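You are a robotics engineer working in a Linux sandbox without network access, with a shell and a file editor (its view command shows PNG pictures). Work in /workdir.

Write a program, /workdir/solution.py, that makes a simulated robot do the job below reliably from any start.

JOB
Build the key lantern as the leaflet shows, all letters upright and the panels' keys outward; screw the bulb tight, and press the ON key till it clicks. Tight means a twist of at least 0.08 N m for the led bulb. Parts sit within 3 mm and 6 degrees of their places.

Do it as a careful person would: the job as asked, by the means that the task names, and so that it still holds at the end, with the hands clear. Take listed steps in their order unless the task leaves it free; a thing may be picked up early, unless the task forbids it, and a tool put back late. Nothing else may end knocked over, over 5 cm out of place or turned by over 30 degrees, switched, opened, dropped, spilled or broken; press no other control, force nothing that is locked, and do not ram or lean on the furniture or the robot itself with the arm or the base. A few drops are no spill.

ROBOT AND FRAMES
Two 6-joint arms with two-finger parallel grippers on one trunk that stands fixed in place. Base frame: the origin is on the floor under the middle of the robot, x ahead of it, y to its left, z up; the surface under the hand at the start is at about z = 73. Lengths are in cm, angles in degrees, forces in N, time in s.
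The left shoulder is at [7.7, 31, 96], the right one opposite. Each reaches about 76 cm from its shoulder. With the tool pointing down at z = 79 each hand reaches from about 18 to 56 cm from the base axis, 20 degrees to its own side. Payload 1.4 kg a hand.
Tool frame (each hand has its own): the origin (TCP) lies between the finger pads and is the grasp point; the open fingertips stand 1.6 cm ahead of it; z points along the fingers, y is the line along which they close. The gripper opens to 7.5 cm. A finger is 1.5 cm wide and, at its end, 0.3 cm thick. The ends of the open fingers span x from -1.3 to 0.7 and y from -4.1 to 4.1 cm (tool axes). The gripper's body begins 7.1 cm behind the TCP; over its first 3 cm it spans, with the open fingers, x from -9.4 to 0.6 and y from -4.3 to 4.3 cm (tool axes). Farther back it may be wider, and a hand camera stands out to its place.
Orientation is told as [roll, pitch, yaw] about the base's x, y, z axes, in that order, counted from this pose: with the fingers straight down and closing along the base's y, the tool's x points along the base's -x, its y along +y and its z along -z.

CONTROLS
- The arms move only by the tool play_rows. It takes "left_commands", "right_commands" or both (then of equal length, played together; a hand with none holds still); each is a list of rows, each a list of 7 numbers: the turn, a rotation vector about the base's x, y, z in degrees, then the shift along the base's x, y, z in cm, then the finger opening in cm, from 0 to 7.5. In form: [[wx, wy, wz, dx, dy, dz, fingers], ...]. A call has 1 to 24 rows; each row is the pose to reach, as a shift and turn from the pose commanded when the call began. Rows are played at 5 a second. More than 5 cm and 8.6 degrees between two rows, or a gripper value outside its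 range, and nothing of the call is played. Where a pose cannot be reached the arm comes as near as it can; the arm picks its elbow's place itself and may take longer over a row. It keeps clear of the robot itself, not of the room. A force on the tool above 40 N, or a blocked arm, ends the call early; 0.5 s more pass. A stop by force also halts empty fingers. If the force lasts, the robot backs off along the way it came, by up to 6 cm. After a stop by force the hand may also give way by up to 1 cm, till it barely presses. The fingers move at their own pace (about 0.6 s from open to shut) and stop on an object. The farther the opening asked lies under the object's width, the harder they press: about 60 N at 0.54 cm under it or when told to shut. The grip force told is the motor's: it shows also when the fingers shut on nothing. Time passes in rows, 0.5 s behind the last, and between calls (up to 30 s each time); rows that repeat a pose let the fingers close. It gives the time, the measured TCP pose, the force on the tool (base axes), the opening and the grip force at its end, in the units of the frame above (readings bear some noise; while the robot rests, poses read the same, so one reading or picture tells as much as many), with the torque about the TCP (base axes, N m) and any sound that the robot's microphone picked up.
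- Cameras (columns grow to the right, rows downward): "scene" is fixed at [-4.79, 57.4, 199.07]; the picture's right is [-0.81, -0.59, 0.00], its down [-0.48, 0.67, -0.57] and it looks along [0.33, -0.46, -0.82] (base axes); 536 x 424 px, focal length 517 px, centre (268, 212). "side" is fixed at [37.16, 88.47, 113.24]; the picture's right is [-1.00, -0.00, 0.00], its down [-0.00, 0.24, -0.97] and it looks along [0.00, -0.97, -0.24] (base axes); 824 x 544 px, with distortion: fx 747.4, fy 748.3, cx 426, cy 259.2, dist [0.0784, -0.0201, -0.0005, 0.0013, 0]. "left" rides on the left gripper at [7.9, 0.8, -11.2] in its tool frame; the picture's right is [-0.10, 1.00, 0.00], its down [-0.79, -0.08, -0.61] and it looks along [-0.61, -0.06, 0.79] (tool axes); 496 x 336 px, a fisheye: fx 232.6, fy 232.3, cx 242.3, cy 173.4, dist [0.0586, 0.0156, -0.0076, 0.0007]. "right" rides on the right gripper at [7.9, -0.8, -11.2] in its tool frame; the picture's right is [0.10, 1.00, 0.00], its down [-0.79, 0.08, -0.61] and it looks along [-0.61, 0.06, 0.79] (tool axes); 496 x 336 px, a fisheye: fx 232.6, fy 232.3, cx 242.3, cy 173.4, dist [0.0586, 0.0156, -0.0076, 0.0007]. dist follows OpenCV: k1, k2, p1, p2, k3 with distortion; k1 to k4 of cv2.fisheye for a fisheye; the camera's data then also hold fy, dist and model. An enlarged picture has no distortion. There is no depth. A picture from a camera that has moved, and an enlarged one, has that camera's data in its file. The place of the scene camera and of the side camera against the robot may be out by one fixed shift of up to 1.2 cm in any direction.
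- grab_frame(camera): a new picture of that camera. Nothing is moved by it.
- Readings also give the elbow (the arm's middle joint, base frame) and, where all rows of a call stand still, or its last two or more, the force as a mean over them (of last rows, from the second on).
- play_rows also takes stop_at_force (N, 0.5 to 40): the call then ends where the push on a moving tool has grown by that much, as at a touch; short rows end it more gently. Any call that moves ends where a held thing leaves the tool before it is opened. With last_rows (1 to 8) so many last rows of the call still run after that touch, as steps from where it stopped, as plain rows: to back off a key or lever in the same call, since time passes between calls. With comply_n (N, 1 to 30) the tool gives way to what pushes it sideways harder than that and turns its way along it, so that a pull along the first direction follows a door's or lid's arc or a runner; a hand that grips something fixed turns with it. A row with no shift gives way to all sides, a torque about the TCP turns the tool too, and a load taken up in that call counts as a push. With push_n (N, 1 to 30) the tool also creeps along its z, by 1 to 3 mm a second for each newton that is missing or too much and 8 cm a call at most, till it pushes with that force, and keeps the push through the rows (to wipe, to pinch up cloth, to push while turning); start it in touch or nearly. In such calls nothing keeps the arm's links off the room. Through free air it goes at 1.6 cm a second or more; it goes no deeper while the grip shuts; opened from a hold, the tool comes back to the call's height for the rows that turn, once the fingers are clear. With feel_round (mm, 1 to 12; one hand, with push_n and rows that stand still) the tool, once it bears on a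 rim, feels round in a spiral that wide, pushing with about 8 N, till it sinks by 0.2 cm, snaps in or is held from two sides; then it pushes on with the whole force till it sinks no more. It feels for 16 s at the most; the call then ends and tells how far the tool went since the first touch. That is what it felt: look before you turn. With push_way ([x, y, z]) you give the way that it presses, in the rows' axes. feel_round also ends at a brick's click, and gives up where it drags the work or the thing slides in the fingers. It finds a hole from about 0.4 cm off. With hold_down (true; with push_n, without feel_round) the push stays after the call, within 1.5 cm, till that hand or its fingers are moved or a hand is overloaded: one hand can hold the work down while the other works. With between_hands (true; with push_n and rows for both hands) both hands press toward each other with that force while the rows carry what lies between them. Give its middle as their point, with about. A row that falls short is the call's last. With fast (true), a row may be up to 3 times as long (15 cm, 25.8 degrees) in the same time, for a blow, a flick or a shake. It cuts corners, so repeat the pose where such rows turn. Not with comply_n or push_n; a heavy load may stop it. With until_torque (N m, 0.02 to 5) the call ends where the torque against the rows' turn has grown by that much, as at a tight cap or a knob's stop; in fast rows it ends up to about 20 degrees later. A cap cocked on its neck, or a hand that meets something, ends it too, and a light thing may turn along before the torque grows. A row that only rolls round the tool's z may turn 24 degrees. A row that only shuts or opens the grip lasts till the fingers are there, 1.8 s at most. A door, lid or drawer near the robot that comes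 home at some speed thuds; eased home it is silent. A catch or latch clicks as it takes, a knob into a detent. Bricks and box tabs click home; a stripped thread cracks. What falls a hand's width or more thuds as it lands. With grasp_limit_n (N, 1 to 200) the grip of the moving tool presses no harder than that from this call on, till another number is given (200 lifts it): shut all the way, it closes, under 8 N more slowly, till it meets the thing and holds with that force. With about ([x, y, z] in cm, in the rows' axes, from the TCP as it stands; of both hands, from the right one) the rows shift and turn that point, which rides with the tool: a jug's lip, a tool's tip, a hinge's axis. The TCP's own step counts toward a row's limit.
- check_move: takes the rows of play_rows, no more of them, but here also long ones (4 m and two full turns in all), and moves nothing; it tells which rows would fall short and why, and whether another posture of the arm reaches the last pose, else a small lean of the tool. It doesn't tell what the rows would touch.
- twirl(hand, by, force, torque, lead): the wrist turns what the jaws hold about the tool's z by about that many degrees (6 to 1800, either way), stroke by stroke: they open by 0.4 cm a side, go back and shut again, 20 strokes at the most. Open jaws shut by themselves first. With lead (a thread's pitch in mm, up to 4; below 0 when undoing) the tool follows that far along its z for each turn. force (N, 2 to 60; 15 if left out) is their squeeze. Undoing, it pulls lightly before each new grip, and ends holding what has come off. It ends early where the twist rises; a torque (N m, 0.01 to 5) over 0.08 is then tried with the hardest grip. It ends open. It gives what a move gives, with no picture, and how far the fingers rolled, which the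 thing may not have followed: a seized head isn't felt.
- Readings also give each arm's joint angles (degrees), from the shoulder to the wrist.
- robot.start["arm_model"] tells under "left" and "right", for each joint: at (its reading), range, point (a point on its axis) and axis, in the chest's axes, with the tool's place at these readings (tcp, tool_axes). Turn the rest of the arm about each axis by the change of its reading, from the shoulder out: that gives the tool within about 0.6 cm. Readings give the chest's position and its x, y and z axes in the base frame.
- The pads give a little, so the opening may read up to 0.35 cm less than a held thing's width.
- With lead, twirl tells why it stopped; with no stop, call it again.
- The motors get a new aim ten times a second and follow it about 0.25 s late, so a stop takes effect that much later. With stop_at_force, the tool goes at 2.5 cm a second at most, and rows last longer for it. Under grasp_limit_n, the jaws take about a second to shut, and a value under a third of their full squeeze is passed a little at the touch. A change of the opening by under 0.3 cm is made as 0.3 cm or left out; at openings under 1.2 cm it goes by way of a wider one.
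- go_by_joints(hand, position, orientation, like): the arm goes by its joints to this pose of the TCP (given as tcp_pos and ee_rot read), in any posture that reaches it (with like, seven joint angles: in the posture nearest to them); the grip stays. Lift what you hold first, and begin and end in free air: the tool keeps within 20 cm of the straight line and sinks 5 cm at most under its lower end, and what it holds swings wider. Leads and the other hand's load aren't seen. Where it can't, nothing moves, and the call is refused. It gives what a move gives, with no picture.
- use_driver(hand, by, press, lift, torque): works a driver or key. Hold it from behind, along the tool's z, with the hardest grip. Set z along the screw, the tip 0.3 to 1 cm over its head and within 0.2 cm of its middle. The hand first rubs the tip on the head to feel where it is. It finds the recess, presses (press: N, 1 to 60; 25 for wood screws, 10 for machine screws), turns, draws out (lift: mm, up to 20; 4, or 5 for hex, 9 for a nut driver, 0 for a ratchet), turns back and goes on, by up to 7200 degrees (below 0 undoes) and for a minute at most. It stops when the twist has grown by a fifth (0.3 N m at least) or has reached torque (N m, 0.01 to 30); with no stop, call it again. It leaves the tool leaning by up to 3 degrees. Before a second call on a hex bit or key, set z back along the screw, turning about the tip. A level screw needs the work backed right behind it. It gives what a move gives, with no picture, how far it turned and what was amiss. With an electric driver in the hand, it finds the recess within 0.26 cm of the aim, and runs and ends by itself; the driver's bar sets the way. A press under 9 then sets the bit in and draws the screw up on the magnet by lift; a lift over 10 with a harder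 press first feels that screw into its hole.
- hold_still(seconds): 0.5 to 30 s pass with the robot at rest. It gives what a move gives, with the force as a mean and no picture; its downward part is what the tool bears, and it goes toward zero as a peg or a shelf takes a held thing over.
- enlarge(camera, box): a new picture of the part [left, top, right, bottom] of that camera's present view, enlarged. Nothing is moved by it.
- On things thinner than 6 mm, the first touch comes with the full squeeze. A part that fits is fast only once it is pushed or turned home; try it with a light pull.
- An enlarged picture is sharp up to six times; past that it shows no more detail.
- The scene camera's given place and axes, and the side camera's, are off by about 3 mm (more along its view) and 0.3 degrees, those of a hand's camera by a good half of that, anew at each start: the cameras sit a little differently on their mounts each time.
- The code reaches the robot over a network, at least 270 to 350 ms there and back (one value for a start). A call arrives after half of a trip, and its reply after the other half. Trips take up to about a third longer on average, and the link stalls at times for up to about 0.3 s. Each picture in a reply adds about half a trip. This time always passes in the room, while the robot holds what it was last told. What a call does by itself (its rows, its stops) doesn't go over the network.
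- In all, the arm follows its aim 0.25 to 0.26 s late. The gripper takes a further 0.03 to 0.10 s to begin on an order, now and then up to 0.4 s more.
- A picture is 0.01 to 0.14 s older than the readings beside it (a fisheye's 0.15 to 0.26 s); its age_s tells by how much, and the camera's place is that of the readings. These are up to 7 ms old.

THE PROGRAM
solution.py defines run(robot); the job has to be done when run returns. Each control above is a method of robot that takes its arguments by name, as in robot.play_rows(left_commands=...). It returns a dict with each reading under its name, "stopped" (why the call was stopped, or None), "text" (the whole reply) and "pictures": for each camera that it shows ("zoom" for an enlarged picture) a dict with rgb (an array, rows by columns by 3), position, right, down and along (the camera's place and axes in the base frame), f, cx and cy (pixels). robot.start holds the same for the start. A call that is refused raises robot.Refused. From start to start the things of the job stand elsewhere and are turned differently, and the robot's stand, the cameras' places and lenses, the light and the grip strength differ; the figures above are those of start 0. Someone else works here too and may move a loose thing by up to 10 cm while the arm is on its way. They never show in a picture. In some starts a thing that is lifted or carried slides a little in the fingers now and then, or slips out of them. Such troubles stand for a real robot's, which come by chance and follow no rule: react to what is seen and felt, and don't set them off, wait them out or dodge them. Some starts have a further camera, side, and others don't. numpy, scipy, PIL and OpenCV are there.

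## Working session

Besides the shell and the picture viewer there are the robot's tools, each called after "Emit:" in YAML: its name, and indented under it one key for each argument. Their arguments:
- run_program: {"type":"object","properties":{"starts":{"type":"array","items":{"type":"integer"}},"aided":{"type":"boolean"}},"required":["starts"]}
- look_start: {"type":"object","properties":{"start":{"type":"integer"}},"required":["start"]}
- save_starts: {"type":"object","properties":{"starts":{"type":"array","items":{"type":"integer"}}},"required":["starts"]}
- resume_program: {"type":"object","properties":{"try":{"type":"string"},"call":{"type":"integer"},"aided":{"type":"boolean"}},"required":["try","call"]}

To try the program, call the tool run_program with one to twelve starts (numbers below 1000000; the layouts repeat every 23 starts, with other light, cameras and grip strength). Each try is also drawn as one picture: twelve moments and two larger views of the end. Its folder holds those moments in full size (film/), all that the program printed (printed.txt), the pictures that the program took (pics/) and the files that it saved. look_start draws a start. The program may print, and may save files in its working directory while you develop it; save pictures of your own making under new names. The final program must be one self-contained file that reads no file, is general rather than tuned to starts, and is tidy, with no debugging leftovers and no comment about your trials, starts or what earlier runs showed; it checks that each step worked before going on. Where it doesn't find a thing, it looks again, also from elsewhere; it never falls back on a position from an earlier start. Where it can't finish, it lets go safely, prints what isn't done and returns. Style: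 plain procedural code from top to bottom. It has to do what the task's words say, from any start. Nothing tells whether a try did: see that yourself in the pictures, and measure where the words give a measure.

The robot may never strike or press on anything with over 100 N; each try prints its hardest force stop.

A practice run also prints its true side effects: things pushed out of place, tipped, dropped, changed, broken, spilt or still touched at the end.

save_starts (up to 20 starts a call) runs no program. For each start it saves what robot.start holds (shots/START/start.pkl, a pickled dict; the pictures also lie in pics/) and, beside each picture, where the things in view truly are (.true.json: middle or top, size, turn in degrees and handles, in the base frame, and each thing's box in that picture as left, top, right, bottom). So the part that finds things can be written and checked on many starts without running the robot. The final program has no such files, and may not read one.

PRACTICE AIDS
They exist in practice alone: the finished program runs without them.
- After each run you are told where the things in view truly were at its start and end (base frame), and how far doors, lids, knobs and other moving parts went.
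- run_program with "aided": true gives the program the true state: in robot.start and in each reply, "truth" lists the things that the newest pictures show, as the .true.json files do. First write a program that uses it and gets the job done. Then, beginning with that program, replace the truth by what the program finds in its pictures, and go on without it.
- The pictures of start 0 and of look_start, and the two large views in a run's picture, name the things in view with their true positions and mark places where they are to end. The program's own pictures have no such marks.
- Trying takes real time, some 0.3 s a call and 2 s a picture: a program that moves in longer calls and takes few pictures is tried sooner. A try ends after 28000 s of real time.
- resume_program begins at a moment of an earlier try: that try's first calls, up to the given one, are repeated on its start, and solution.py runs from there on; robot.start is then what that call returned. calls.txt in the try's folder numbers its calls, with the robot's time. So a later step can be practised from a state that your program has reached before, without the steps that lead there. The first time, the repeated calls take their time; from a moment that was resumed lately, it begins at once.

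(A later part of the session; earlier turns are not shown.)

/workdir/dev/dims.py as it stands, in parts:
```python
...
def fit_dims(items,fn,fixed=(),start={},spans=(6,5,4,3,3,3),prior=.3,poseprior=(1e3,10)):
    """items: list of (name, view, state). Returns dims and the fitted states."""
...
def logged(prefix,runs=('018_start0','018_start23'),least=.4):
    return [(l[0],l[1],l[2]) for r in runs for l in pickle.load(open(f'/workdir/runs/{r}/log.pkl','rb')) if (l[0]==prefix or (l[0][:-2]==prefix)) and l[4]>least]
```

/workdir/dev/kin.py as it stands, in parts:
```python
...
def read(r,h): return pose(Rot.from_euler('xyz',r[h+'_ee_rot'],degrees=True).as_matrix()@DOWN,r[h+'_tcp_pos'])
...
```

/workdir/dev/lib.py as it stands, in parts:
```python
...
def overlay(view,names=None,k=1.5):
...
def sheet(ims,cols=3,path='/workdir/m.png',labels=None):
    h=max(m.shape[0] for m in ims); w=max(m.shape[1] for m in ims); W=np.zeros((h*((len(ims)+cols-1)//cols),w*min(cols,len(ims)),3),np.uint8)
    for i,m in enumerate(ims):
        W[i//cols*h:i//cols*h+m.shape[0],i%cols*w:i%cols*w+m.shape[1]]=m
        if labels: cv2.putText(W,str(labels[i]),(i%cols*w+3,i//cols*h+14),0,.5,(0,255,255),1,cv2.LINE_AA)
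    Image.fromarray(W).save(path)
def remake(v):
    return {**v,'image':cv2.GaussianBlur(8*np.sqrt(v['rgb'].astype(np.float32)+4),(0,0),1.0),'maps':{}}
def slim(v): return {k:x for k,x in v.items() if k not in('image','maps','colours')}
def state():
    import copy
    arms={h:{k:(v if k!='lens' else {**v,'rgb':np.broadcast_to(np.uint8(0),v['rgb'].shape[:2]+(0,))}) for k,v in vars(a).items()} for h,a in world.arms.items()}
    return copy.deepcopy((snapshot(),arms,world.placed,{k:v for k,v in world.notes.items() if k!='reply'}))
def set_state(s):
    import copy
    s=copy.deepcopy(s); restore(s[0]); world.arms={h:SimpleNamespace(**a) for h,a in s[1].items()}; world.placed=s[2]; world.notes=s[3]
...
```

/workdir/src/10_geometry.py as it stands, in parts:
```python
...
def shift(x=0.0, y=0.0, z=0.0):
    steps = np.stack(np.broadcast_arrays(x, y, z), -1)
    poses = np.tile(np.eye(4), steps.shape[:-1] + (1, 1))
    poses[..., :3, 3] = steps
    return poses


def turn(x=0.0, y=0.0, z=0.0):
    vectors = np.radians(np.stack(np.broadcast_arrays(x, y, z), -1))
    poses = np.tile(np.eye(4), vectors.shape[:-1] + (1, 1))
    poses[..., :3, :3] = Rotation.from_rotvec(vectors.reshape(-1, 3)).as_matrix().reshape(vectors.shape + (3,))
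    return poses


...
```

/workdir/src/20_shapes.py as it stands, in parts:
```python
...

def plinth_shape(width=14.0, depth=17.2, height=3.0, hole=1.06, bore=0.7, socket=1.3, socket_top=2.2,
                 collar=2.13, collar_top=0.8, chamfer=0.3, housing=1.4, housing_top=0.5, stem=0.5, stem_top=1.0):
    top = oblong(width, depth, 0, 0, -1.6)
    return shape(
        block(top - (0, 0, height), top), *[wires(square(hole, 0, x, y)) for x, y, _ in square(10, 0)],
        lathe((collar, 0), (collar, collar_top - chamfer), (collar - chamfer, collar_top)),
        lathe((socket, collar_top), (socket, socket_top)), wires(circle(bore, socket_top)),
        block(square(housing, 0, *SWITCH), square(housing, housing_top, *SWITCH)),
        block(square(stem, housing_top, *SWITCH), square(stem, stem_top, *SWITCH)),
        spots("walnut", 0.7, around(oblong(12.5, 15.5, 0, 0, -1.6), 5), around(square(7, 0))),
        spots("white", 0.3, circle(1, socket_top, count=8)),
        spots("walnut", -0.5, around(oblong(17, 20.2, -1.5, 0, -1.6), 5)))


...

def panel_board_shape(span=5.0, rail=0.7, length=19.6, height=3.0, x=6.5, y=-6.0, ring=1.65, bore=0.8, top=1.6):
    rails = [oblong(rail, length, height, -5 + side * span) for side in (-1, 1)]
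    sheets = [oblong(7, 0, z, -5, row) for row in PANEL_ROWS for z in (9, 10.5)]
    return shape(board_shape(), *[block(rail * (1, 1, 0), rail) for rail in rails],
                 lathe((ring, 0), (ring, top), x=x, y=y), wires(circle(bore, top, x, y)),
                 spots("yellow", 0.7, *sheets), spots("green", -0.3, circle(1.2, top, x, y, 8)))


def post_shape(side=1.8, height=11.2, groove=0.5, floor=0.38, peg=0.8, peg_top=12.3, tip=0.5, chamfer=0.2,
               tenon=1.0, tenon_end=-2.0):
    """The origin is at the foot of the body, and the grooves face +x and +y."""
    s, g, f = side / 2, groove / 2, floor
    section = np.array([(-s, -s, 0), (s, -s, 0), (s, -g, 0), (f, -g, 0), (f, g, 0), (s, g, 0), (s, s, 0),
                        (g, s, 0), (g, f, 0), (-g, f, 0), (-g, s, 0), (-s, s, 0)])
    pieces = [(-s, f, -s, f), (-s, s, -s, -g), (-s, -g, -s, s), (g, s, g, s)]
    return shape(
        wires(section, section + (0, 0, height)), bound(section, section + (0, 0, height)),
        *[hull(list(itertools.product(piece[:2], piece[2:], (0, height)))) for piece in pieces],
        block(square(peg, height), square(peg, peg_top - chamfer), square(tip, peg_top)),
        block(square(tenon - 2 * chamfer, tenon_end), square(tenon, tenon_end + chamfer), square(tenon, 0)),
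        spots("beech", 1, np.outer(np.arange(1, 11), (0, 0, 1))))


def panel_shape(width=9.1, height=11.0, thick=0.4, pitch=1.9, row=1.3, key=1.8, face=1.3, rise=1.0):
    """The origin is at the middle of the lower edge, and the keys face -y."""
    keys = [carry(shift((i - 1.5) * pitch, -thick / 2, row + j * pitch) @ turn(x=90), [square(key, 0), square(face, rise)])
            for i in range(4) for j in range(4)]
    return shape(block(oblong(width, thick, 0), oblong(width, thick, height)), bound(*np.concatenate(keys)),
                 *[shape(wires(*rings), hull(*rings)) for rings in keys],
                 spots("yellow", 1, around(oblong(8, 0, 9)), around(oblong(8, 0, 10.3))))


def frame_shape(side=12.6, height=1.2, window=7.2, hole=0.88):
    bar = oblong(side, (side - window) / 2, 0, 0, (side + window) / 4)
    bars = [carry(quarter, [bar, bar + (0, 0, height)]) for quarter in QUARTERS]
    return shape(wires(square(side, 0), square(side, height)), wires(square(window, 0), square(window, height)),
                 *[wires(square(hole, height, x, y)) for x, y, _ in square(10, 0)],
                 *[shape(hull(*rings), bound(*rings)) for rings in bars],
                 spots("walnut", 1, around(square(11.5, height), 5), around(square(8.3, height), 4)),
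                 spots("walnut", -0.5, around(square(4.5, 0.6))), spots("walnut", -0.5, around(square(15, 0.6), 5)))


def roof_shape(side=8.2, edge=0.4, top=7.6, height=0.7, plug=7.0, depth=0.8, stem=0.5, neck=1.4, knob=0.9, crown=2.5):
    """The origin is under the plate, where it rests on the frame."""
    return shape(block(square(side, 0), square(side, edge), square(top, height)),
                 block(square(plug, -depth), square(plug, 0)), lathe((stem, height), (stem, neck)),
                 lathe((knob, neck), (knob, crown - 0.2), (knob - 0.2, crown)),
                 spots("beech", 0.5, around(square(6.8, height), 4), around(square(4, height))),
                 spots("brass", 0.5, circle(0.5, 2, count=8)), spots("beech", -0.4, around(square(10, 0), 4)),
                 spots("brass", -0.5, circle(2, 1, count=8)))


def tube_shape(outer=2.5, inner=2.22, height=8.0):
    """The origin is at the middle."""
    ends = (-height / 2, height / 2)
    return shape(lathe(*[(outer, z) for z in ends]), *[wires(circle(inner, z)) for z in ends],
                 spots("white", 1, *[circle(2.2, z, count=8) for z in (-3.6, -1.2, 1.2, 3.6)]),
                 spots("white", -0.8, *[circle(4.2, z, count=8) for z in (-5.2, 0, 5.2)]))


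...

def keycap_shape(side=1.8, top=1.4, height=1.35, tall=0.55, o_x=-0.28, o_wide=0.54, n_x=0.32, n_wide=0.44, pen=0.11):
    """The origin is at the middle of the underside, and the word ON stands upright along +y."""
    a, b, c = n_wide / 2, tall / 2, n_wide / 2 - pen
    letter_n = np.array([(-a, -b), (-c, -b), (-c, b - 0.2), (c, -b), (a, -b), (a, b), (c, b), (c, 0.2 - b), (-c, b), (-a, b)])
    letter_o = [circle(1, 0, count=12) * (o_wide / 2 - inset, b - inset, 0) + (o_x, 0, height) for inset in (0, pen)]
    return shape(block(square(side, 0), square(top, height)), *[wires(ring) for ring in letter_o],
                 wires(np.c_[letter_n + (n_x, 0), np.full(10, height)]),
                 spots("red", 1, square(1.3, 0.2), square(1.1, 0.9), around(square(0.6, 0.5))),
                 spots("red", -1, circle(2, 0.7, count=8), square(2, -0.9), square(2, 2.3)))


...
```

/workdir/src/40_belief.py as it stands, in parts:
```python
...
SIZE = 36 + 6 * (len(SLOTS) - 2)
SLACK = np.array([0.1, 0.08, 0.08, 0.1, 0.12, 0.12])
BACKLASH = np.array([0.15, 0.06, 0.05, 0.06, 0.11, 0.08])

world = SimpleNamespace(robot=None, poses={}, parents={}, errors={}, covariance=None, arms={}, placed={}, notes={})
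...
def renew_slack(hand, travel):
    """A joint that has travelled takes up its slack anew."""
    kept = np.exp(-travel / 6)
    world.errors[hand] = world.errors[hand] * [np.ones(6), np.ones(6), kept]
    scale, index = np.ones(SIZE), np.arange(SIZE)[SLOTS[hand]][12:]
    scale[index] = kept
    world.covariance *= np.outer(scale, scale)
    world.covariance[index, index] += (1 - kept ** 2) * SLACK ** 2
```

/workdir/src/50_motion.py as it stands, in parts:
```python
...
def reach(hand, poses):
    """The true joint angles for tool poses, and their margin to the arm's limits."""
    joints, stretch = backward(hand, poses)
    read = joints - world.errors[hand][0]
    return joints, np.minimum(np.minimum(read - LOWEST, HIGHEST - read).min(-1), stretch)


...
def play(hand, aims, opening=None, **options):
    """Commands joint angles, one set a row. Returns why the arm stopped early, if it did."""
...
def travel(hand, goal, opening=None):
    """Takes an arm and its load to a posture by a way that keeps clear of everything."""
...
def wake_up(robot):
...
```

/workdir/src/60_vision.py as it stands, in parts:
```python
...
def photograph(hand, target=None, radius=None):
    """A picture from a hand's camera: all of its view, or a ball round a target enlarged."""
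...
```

View /workdir/m.png

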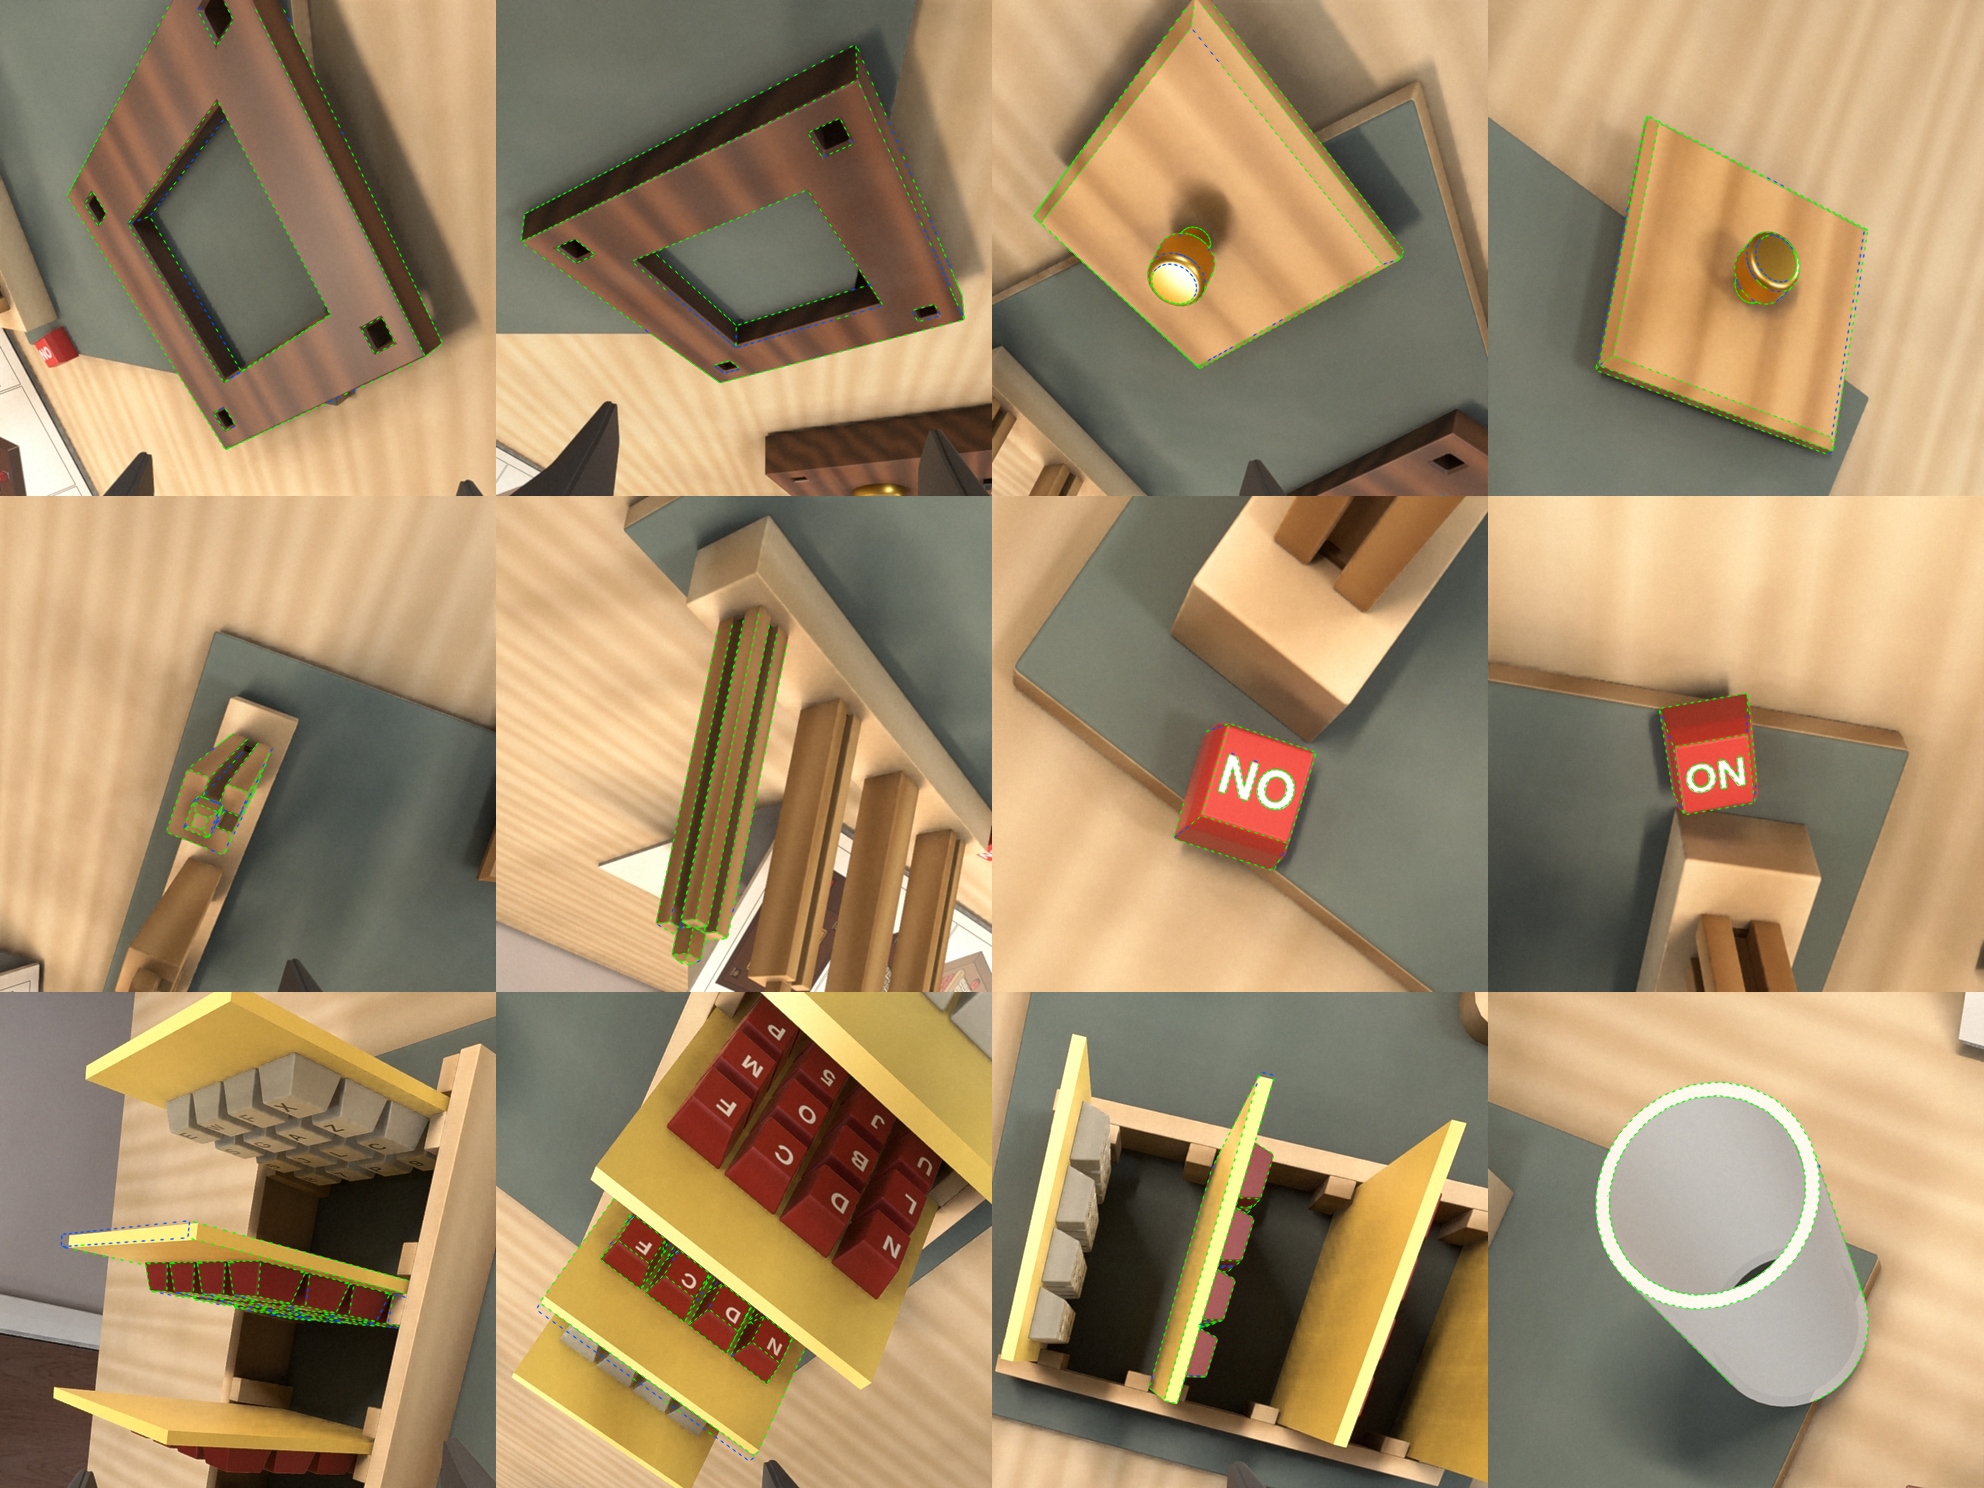

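```bash
cd /workdir/dev && python - <<'E'
import sys; sys.path.insert(0,'/workdir/dev')
from dims import *
ims=[]
def add(it,idx,k=1.0):
    for i in idx: n,v,s=it[i]; set_state(s); ims.append(overlay(v,[n],k))
d,it=fit_dims(logged('frame'),frame_shape,fixed=('side',),start=dict(hole=.76),spans=(4,4,3,3)); add(it,[1])
n,v,s=it[4]; ims.append(cv2.resize(v['rgb'][90:190,280:380],None,fx=4.96,fy=4.96,interpolation=cv2.INTER_CUBIC))
for row in (1.6,1.9):
    items=logged('panel')
    for k,(n,v,s) in enumerate(items):
        set_state(s); world.poses[n]=world.poses[n]@shift(z=1.3-row); items[k]=(n,v,state())
    d,it=fit_dims(items,panel_shape,fixed=('width','height'),start=dict(row=row,key=1.75),spans=(7,5,4,3,3)); add(it,[1,5,7])
sheet(ims,4)
E
```

```text
frame_shape q 0.73 height=1.172(0.003), window=7.202(0.003), hole=0.769(0.006)
panel_shape q 0.80 thick=0.414(0.001), pitch=1.920(0.001), row=1.709(0.004), key=1.744(0.002), face=1.326(0.002), rise=0.964(0.001)
panel_shape q 0.80 thick=0.414(0.001), pitch=1.920(0.001), row=1.709(0.004), key=1.745(0.002), face=1.325(0.002), rise=0.964(0.001)
```

View /workdir/m.png

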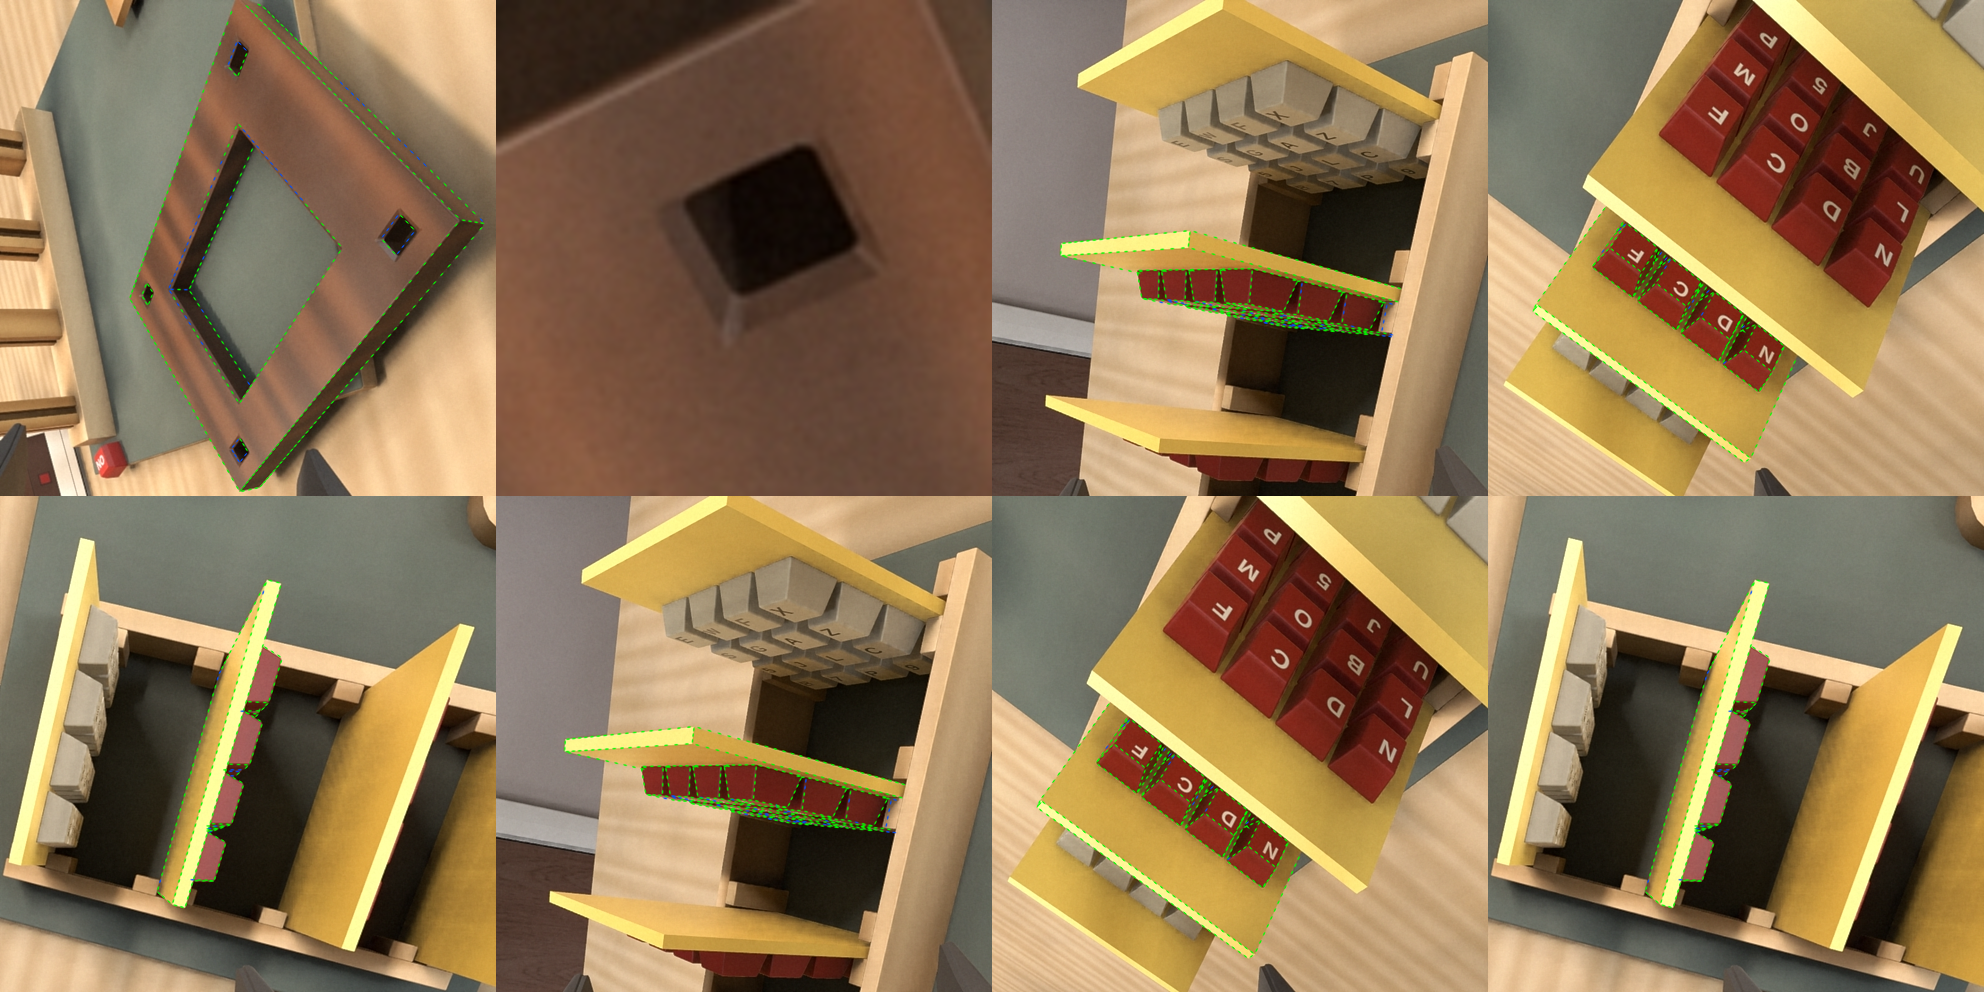

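```bash
cd /workdir && python - <<'E'
import re
p='src/20_shapes.py'; s=open(p).read()
s=s.replace("hole=1.06, bore=0.7, socket=1.3, socket_top=2.2,","hole=1.06, bore=0.71, socket=1.3, socket_top=2.22,").replace("collar=2.13, collar_top=0.8, chamfer=0.3, housing=1.4, housing_top=0.5, stem=0.5, stem_top=1.0","collar=2.16, collar_top=0.8, chamfer=0.2, housing=1.5, housing_top=0.5, stem=0.5, stem_top=0.95")
s=s.replace("groove=0.5, floor=0.38, peg=0.8, peg_top=12.3, tip=0.5, chamfer=0.2","groove=0.49, floor=0.37, peg=0.71, peg_top=12.33, tip=0.35, chamfer=0.19")
s=s.replace("thick=0.4, pitch=1.9, row=1.3, key=1.8, face=1.3, rise=1.0","thick=0.41, pitch=1.92, row=1.71, key=1.745, face=1.325, rise=0.965")
s=s.replace("height=1.2, window=7.2, hole=0.88","height=1.18, window=7.2, hole=0.78")
s=s.replace("edge=0.4, top=7.6, height=0.7, plug=7.0, depth=0.8, stem=0.5, neck=1.4, knob=0.9, crown=2.5","edge=0.38, top=7.6, height=0.7, plug=7.0, depth=0.7, stem=0.5, neck=1.5, knob=0.9, crown=2.6")
s=s.replace("inner=2.22","inner=2.2")
s=s.replace("side=1.8, top=1.4, height=1.35, tall=0.55, o_x=-0.28, o_wide=0.54, n_x=0.32, n_wide=0.44, pen=0.11","side=1.8, top=1.45, height=1.3, tall=0.62, o_x=-0.28, o_wide=0.6, n_x=0.34, n_wide=0.5, pen=0.12")
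open(p,'w').write(s)
E
cd dev && python - <<'E'
import sys; sys.path.insert(0,'/workdir/dev')
from dims import *
ims=[]
def add(it,idx,k=1.0):
    for i in idx: n,v,s=it[i]; set_state(s); ims.append(overlay(v,[n],k))
d,it=fit_dims(logged('panel board'),panel_board_shape,start=dict(x=7.2,length=18.5),spans=(12,9,7,5,4,3,3),prior=.7); add(it,[0,1,2,3])
L=pickle.load(open('/workdir/runs/017_start0/log.pkl','rb')); print([(i,l[0]) for i,l in enumerate(L)])
for i,l in enumerate(L):
    if l[0] in('bulb','post board'): set_state(l[2]); ims.append(overlay(remake(l[1]),[l[0]] if l[0] in world.poses else ['plinth'],1.))
sheet(ims[:8],4)
E
```

```text
panel_board_shape q 0.77 span=5.028(0.001), rail=0.744(0.002), length=18.896(0.008), height=2.999(0.004), x=7.524(0.003), y=-6.003(0.003), ring=1.600(0.002), bore=0.732(0.004), top=1.429(0.005)
[(0, 'plinth'), (1, 'plinth'), (2, 'plinth'), (3, 'wide'), (4, 'wide'), (5, 'wide'), (6, 'post board'), (7, 'frame'), (8, 'roof'), (9, 'keycap'), (10, 'post 2'), (11, 'plinth'), (12, 'plinth'), (13, 'plinth'), (14, 'wide'), (15, 'wide'), (16, 'wide'), (17, 'panel board'), (18, 'tube'), (19, 'bulb'), (20, 'panel 1')]
```

View /workdir/m.png

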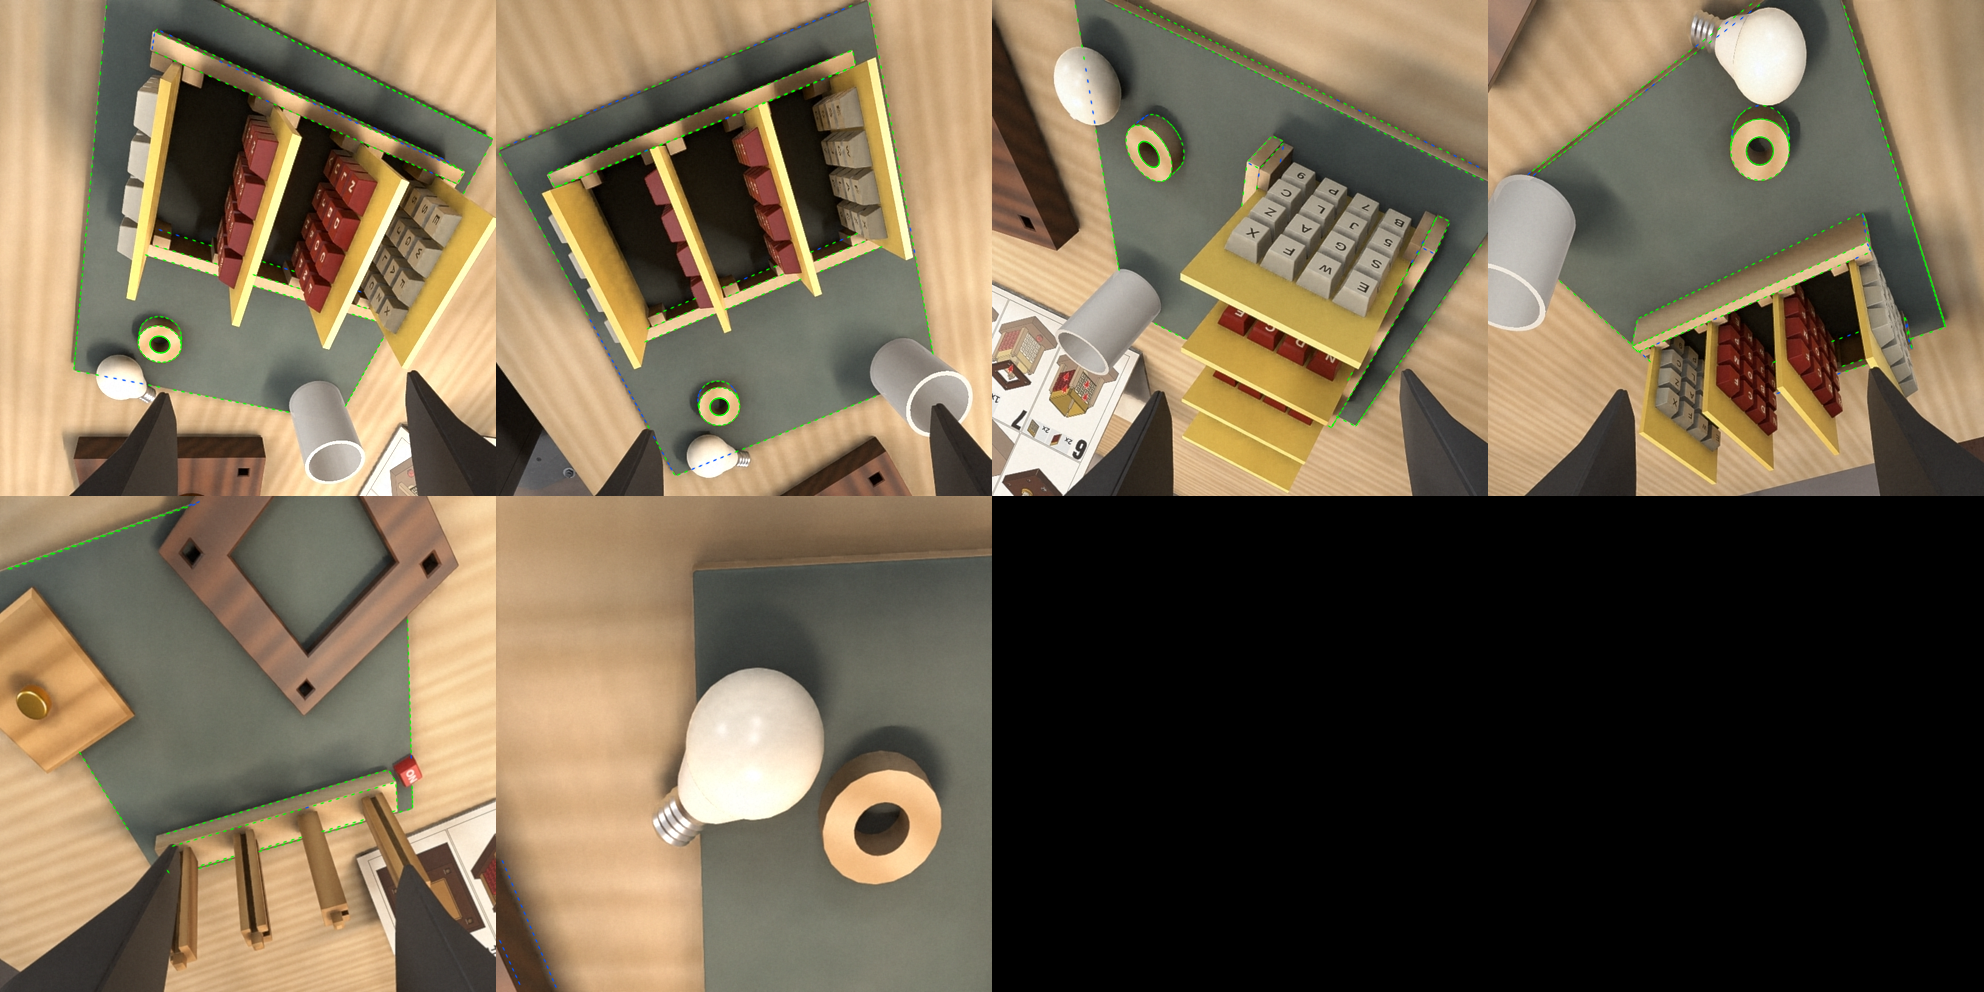

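```bash
cd /workdir && python - <<'E'
p='src/20_shapes.py'; s=open(p).read()
s=s.replace("span=5.0, rail=0.7, length=19.6, height=3.0, x=6.5, y=-6.0, ring=1.65, bore=0.8, top=1.6","span=5.03, rail=0.74, length=18.9, height=3.0, x=7.5, y=-6.0, ring=1.6, bore=0.73, top=1.43")
open(p,'w').write(s)
p='src/40_belief.py'; s=open(p).read()
s=s.replace("SLACK = np.array([0.1, 0.08, 0.08, 0.1, 0.12, 0.12])","SLACK = np.array([0.17, 0.16, 0.16, 0.26, 0.24, 0.24])").replace("BACKLASH = np.array([0.15, 0.06, 0.05, 0.06, 0.11, 0.08])","BACKLASH = np.array([0.12, 0.08, 0.04, 0.02, 0.09, 0.07])").replace("np.exp(-travel / 6)","np.exp(-travel / 12)")
open(p,'w').write(s)
E
cat > solution.py <<'E'
import sys,os; sys.path.insert(0,'/workdir/dev')
import lib
from lib import *
def run(robot):
    wake_up(robot); log=[]; truth=[]
    world.notes['leaflet']=[(shift(),(50,0,81,25,70,8,0))]
    def go(h,r,az,pitch,z,spin=0,lean=0):
        T=shift(6,30,z)@turn(z=az)@shift(r)@turn(y=-pitch)@turn(x=lean)@turn(z=spin)@DOWN; T=MIRROR[h]@T@MIRROR[h]
        q,m=reach(h,T); assert m>0,(r,az,m); travel(h,q)
    go('left',24,45,12,100)
    for h in ('right','left'):
        for p in ((26,10,4,98),(43,12,12,98),(46,-32,14,98),(28,-30,6,98)):
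            go(h,*p); play(h,[world.arms[h].aim]*2)
            log.append(('wide',slim(photograph(h)),state()))
            r=robot.enlarge(camera=h,box=[150,0,340,190]); log.append(('zoom',{**r['pictures']['zoom'],'hand':h},state())); truth+=r['truth']
        go(h,24,45,12,100)
    truth+=robot.grab_frame(camera='scene')['truth']+robot.start['truth']
    pickle.dump(log,open('log.pkl','wb')); pickle.dump(truth,open('truth.pkl','wb'))
E
```

```text
(no output)
```

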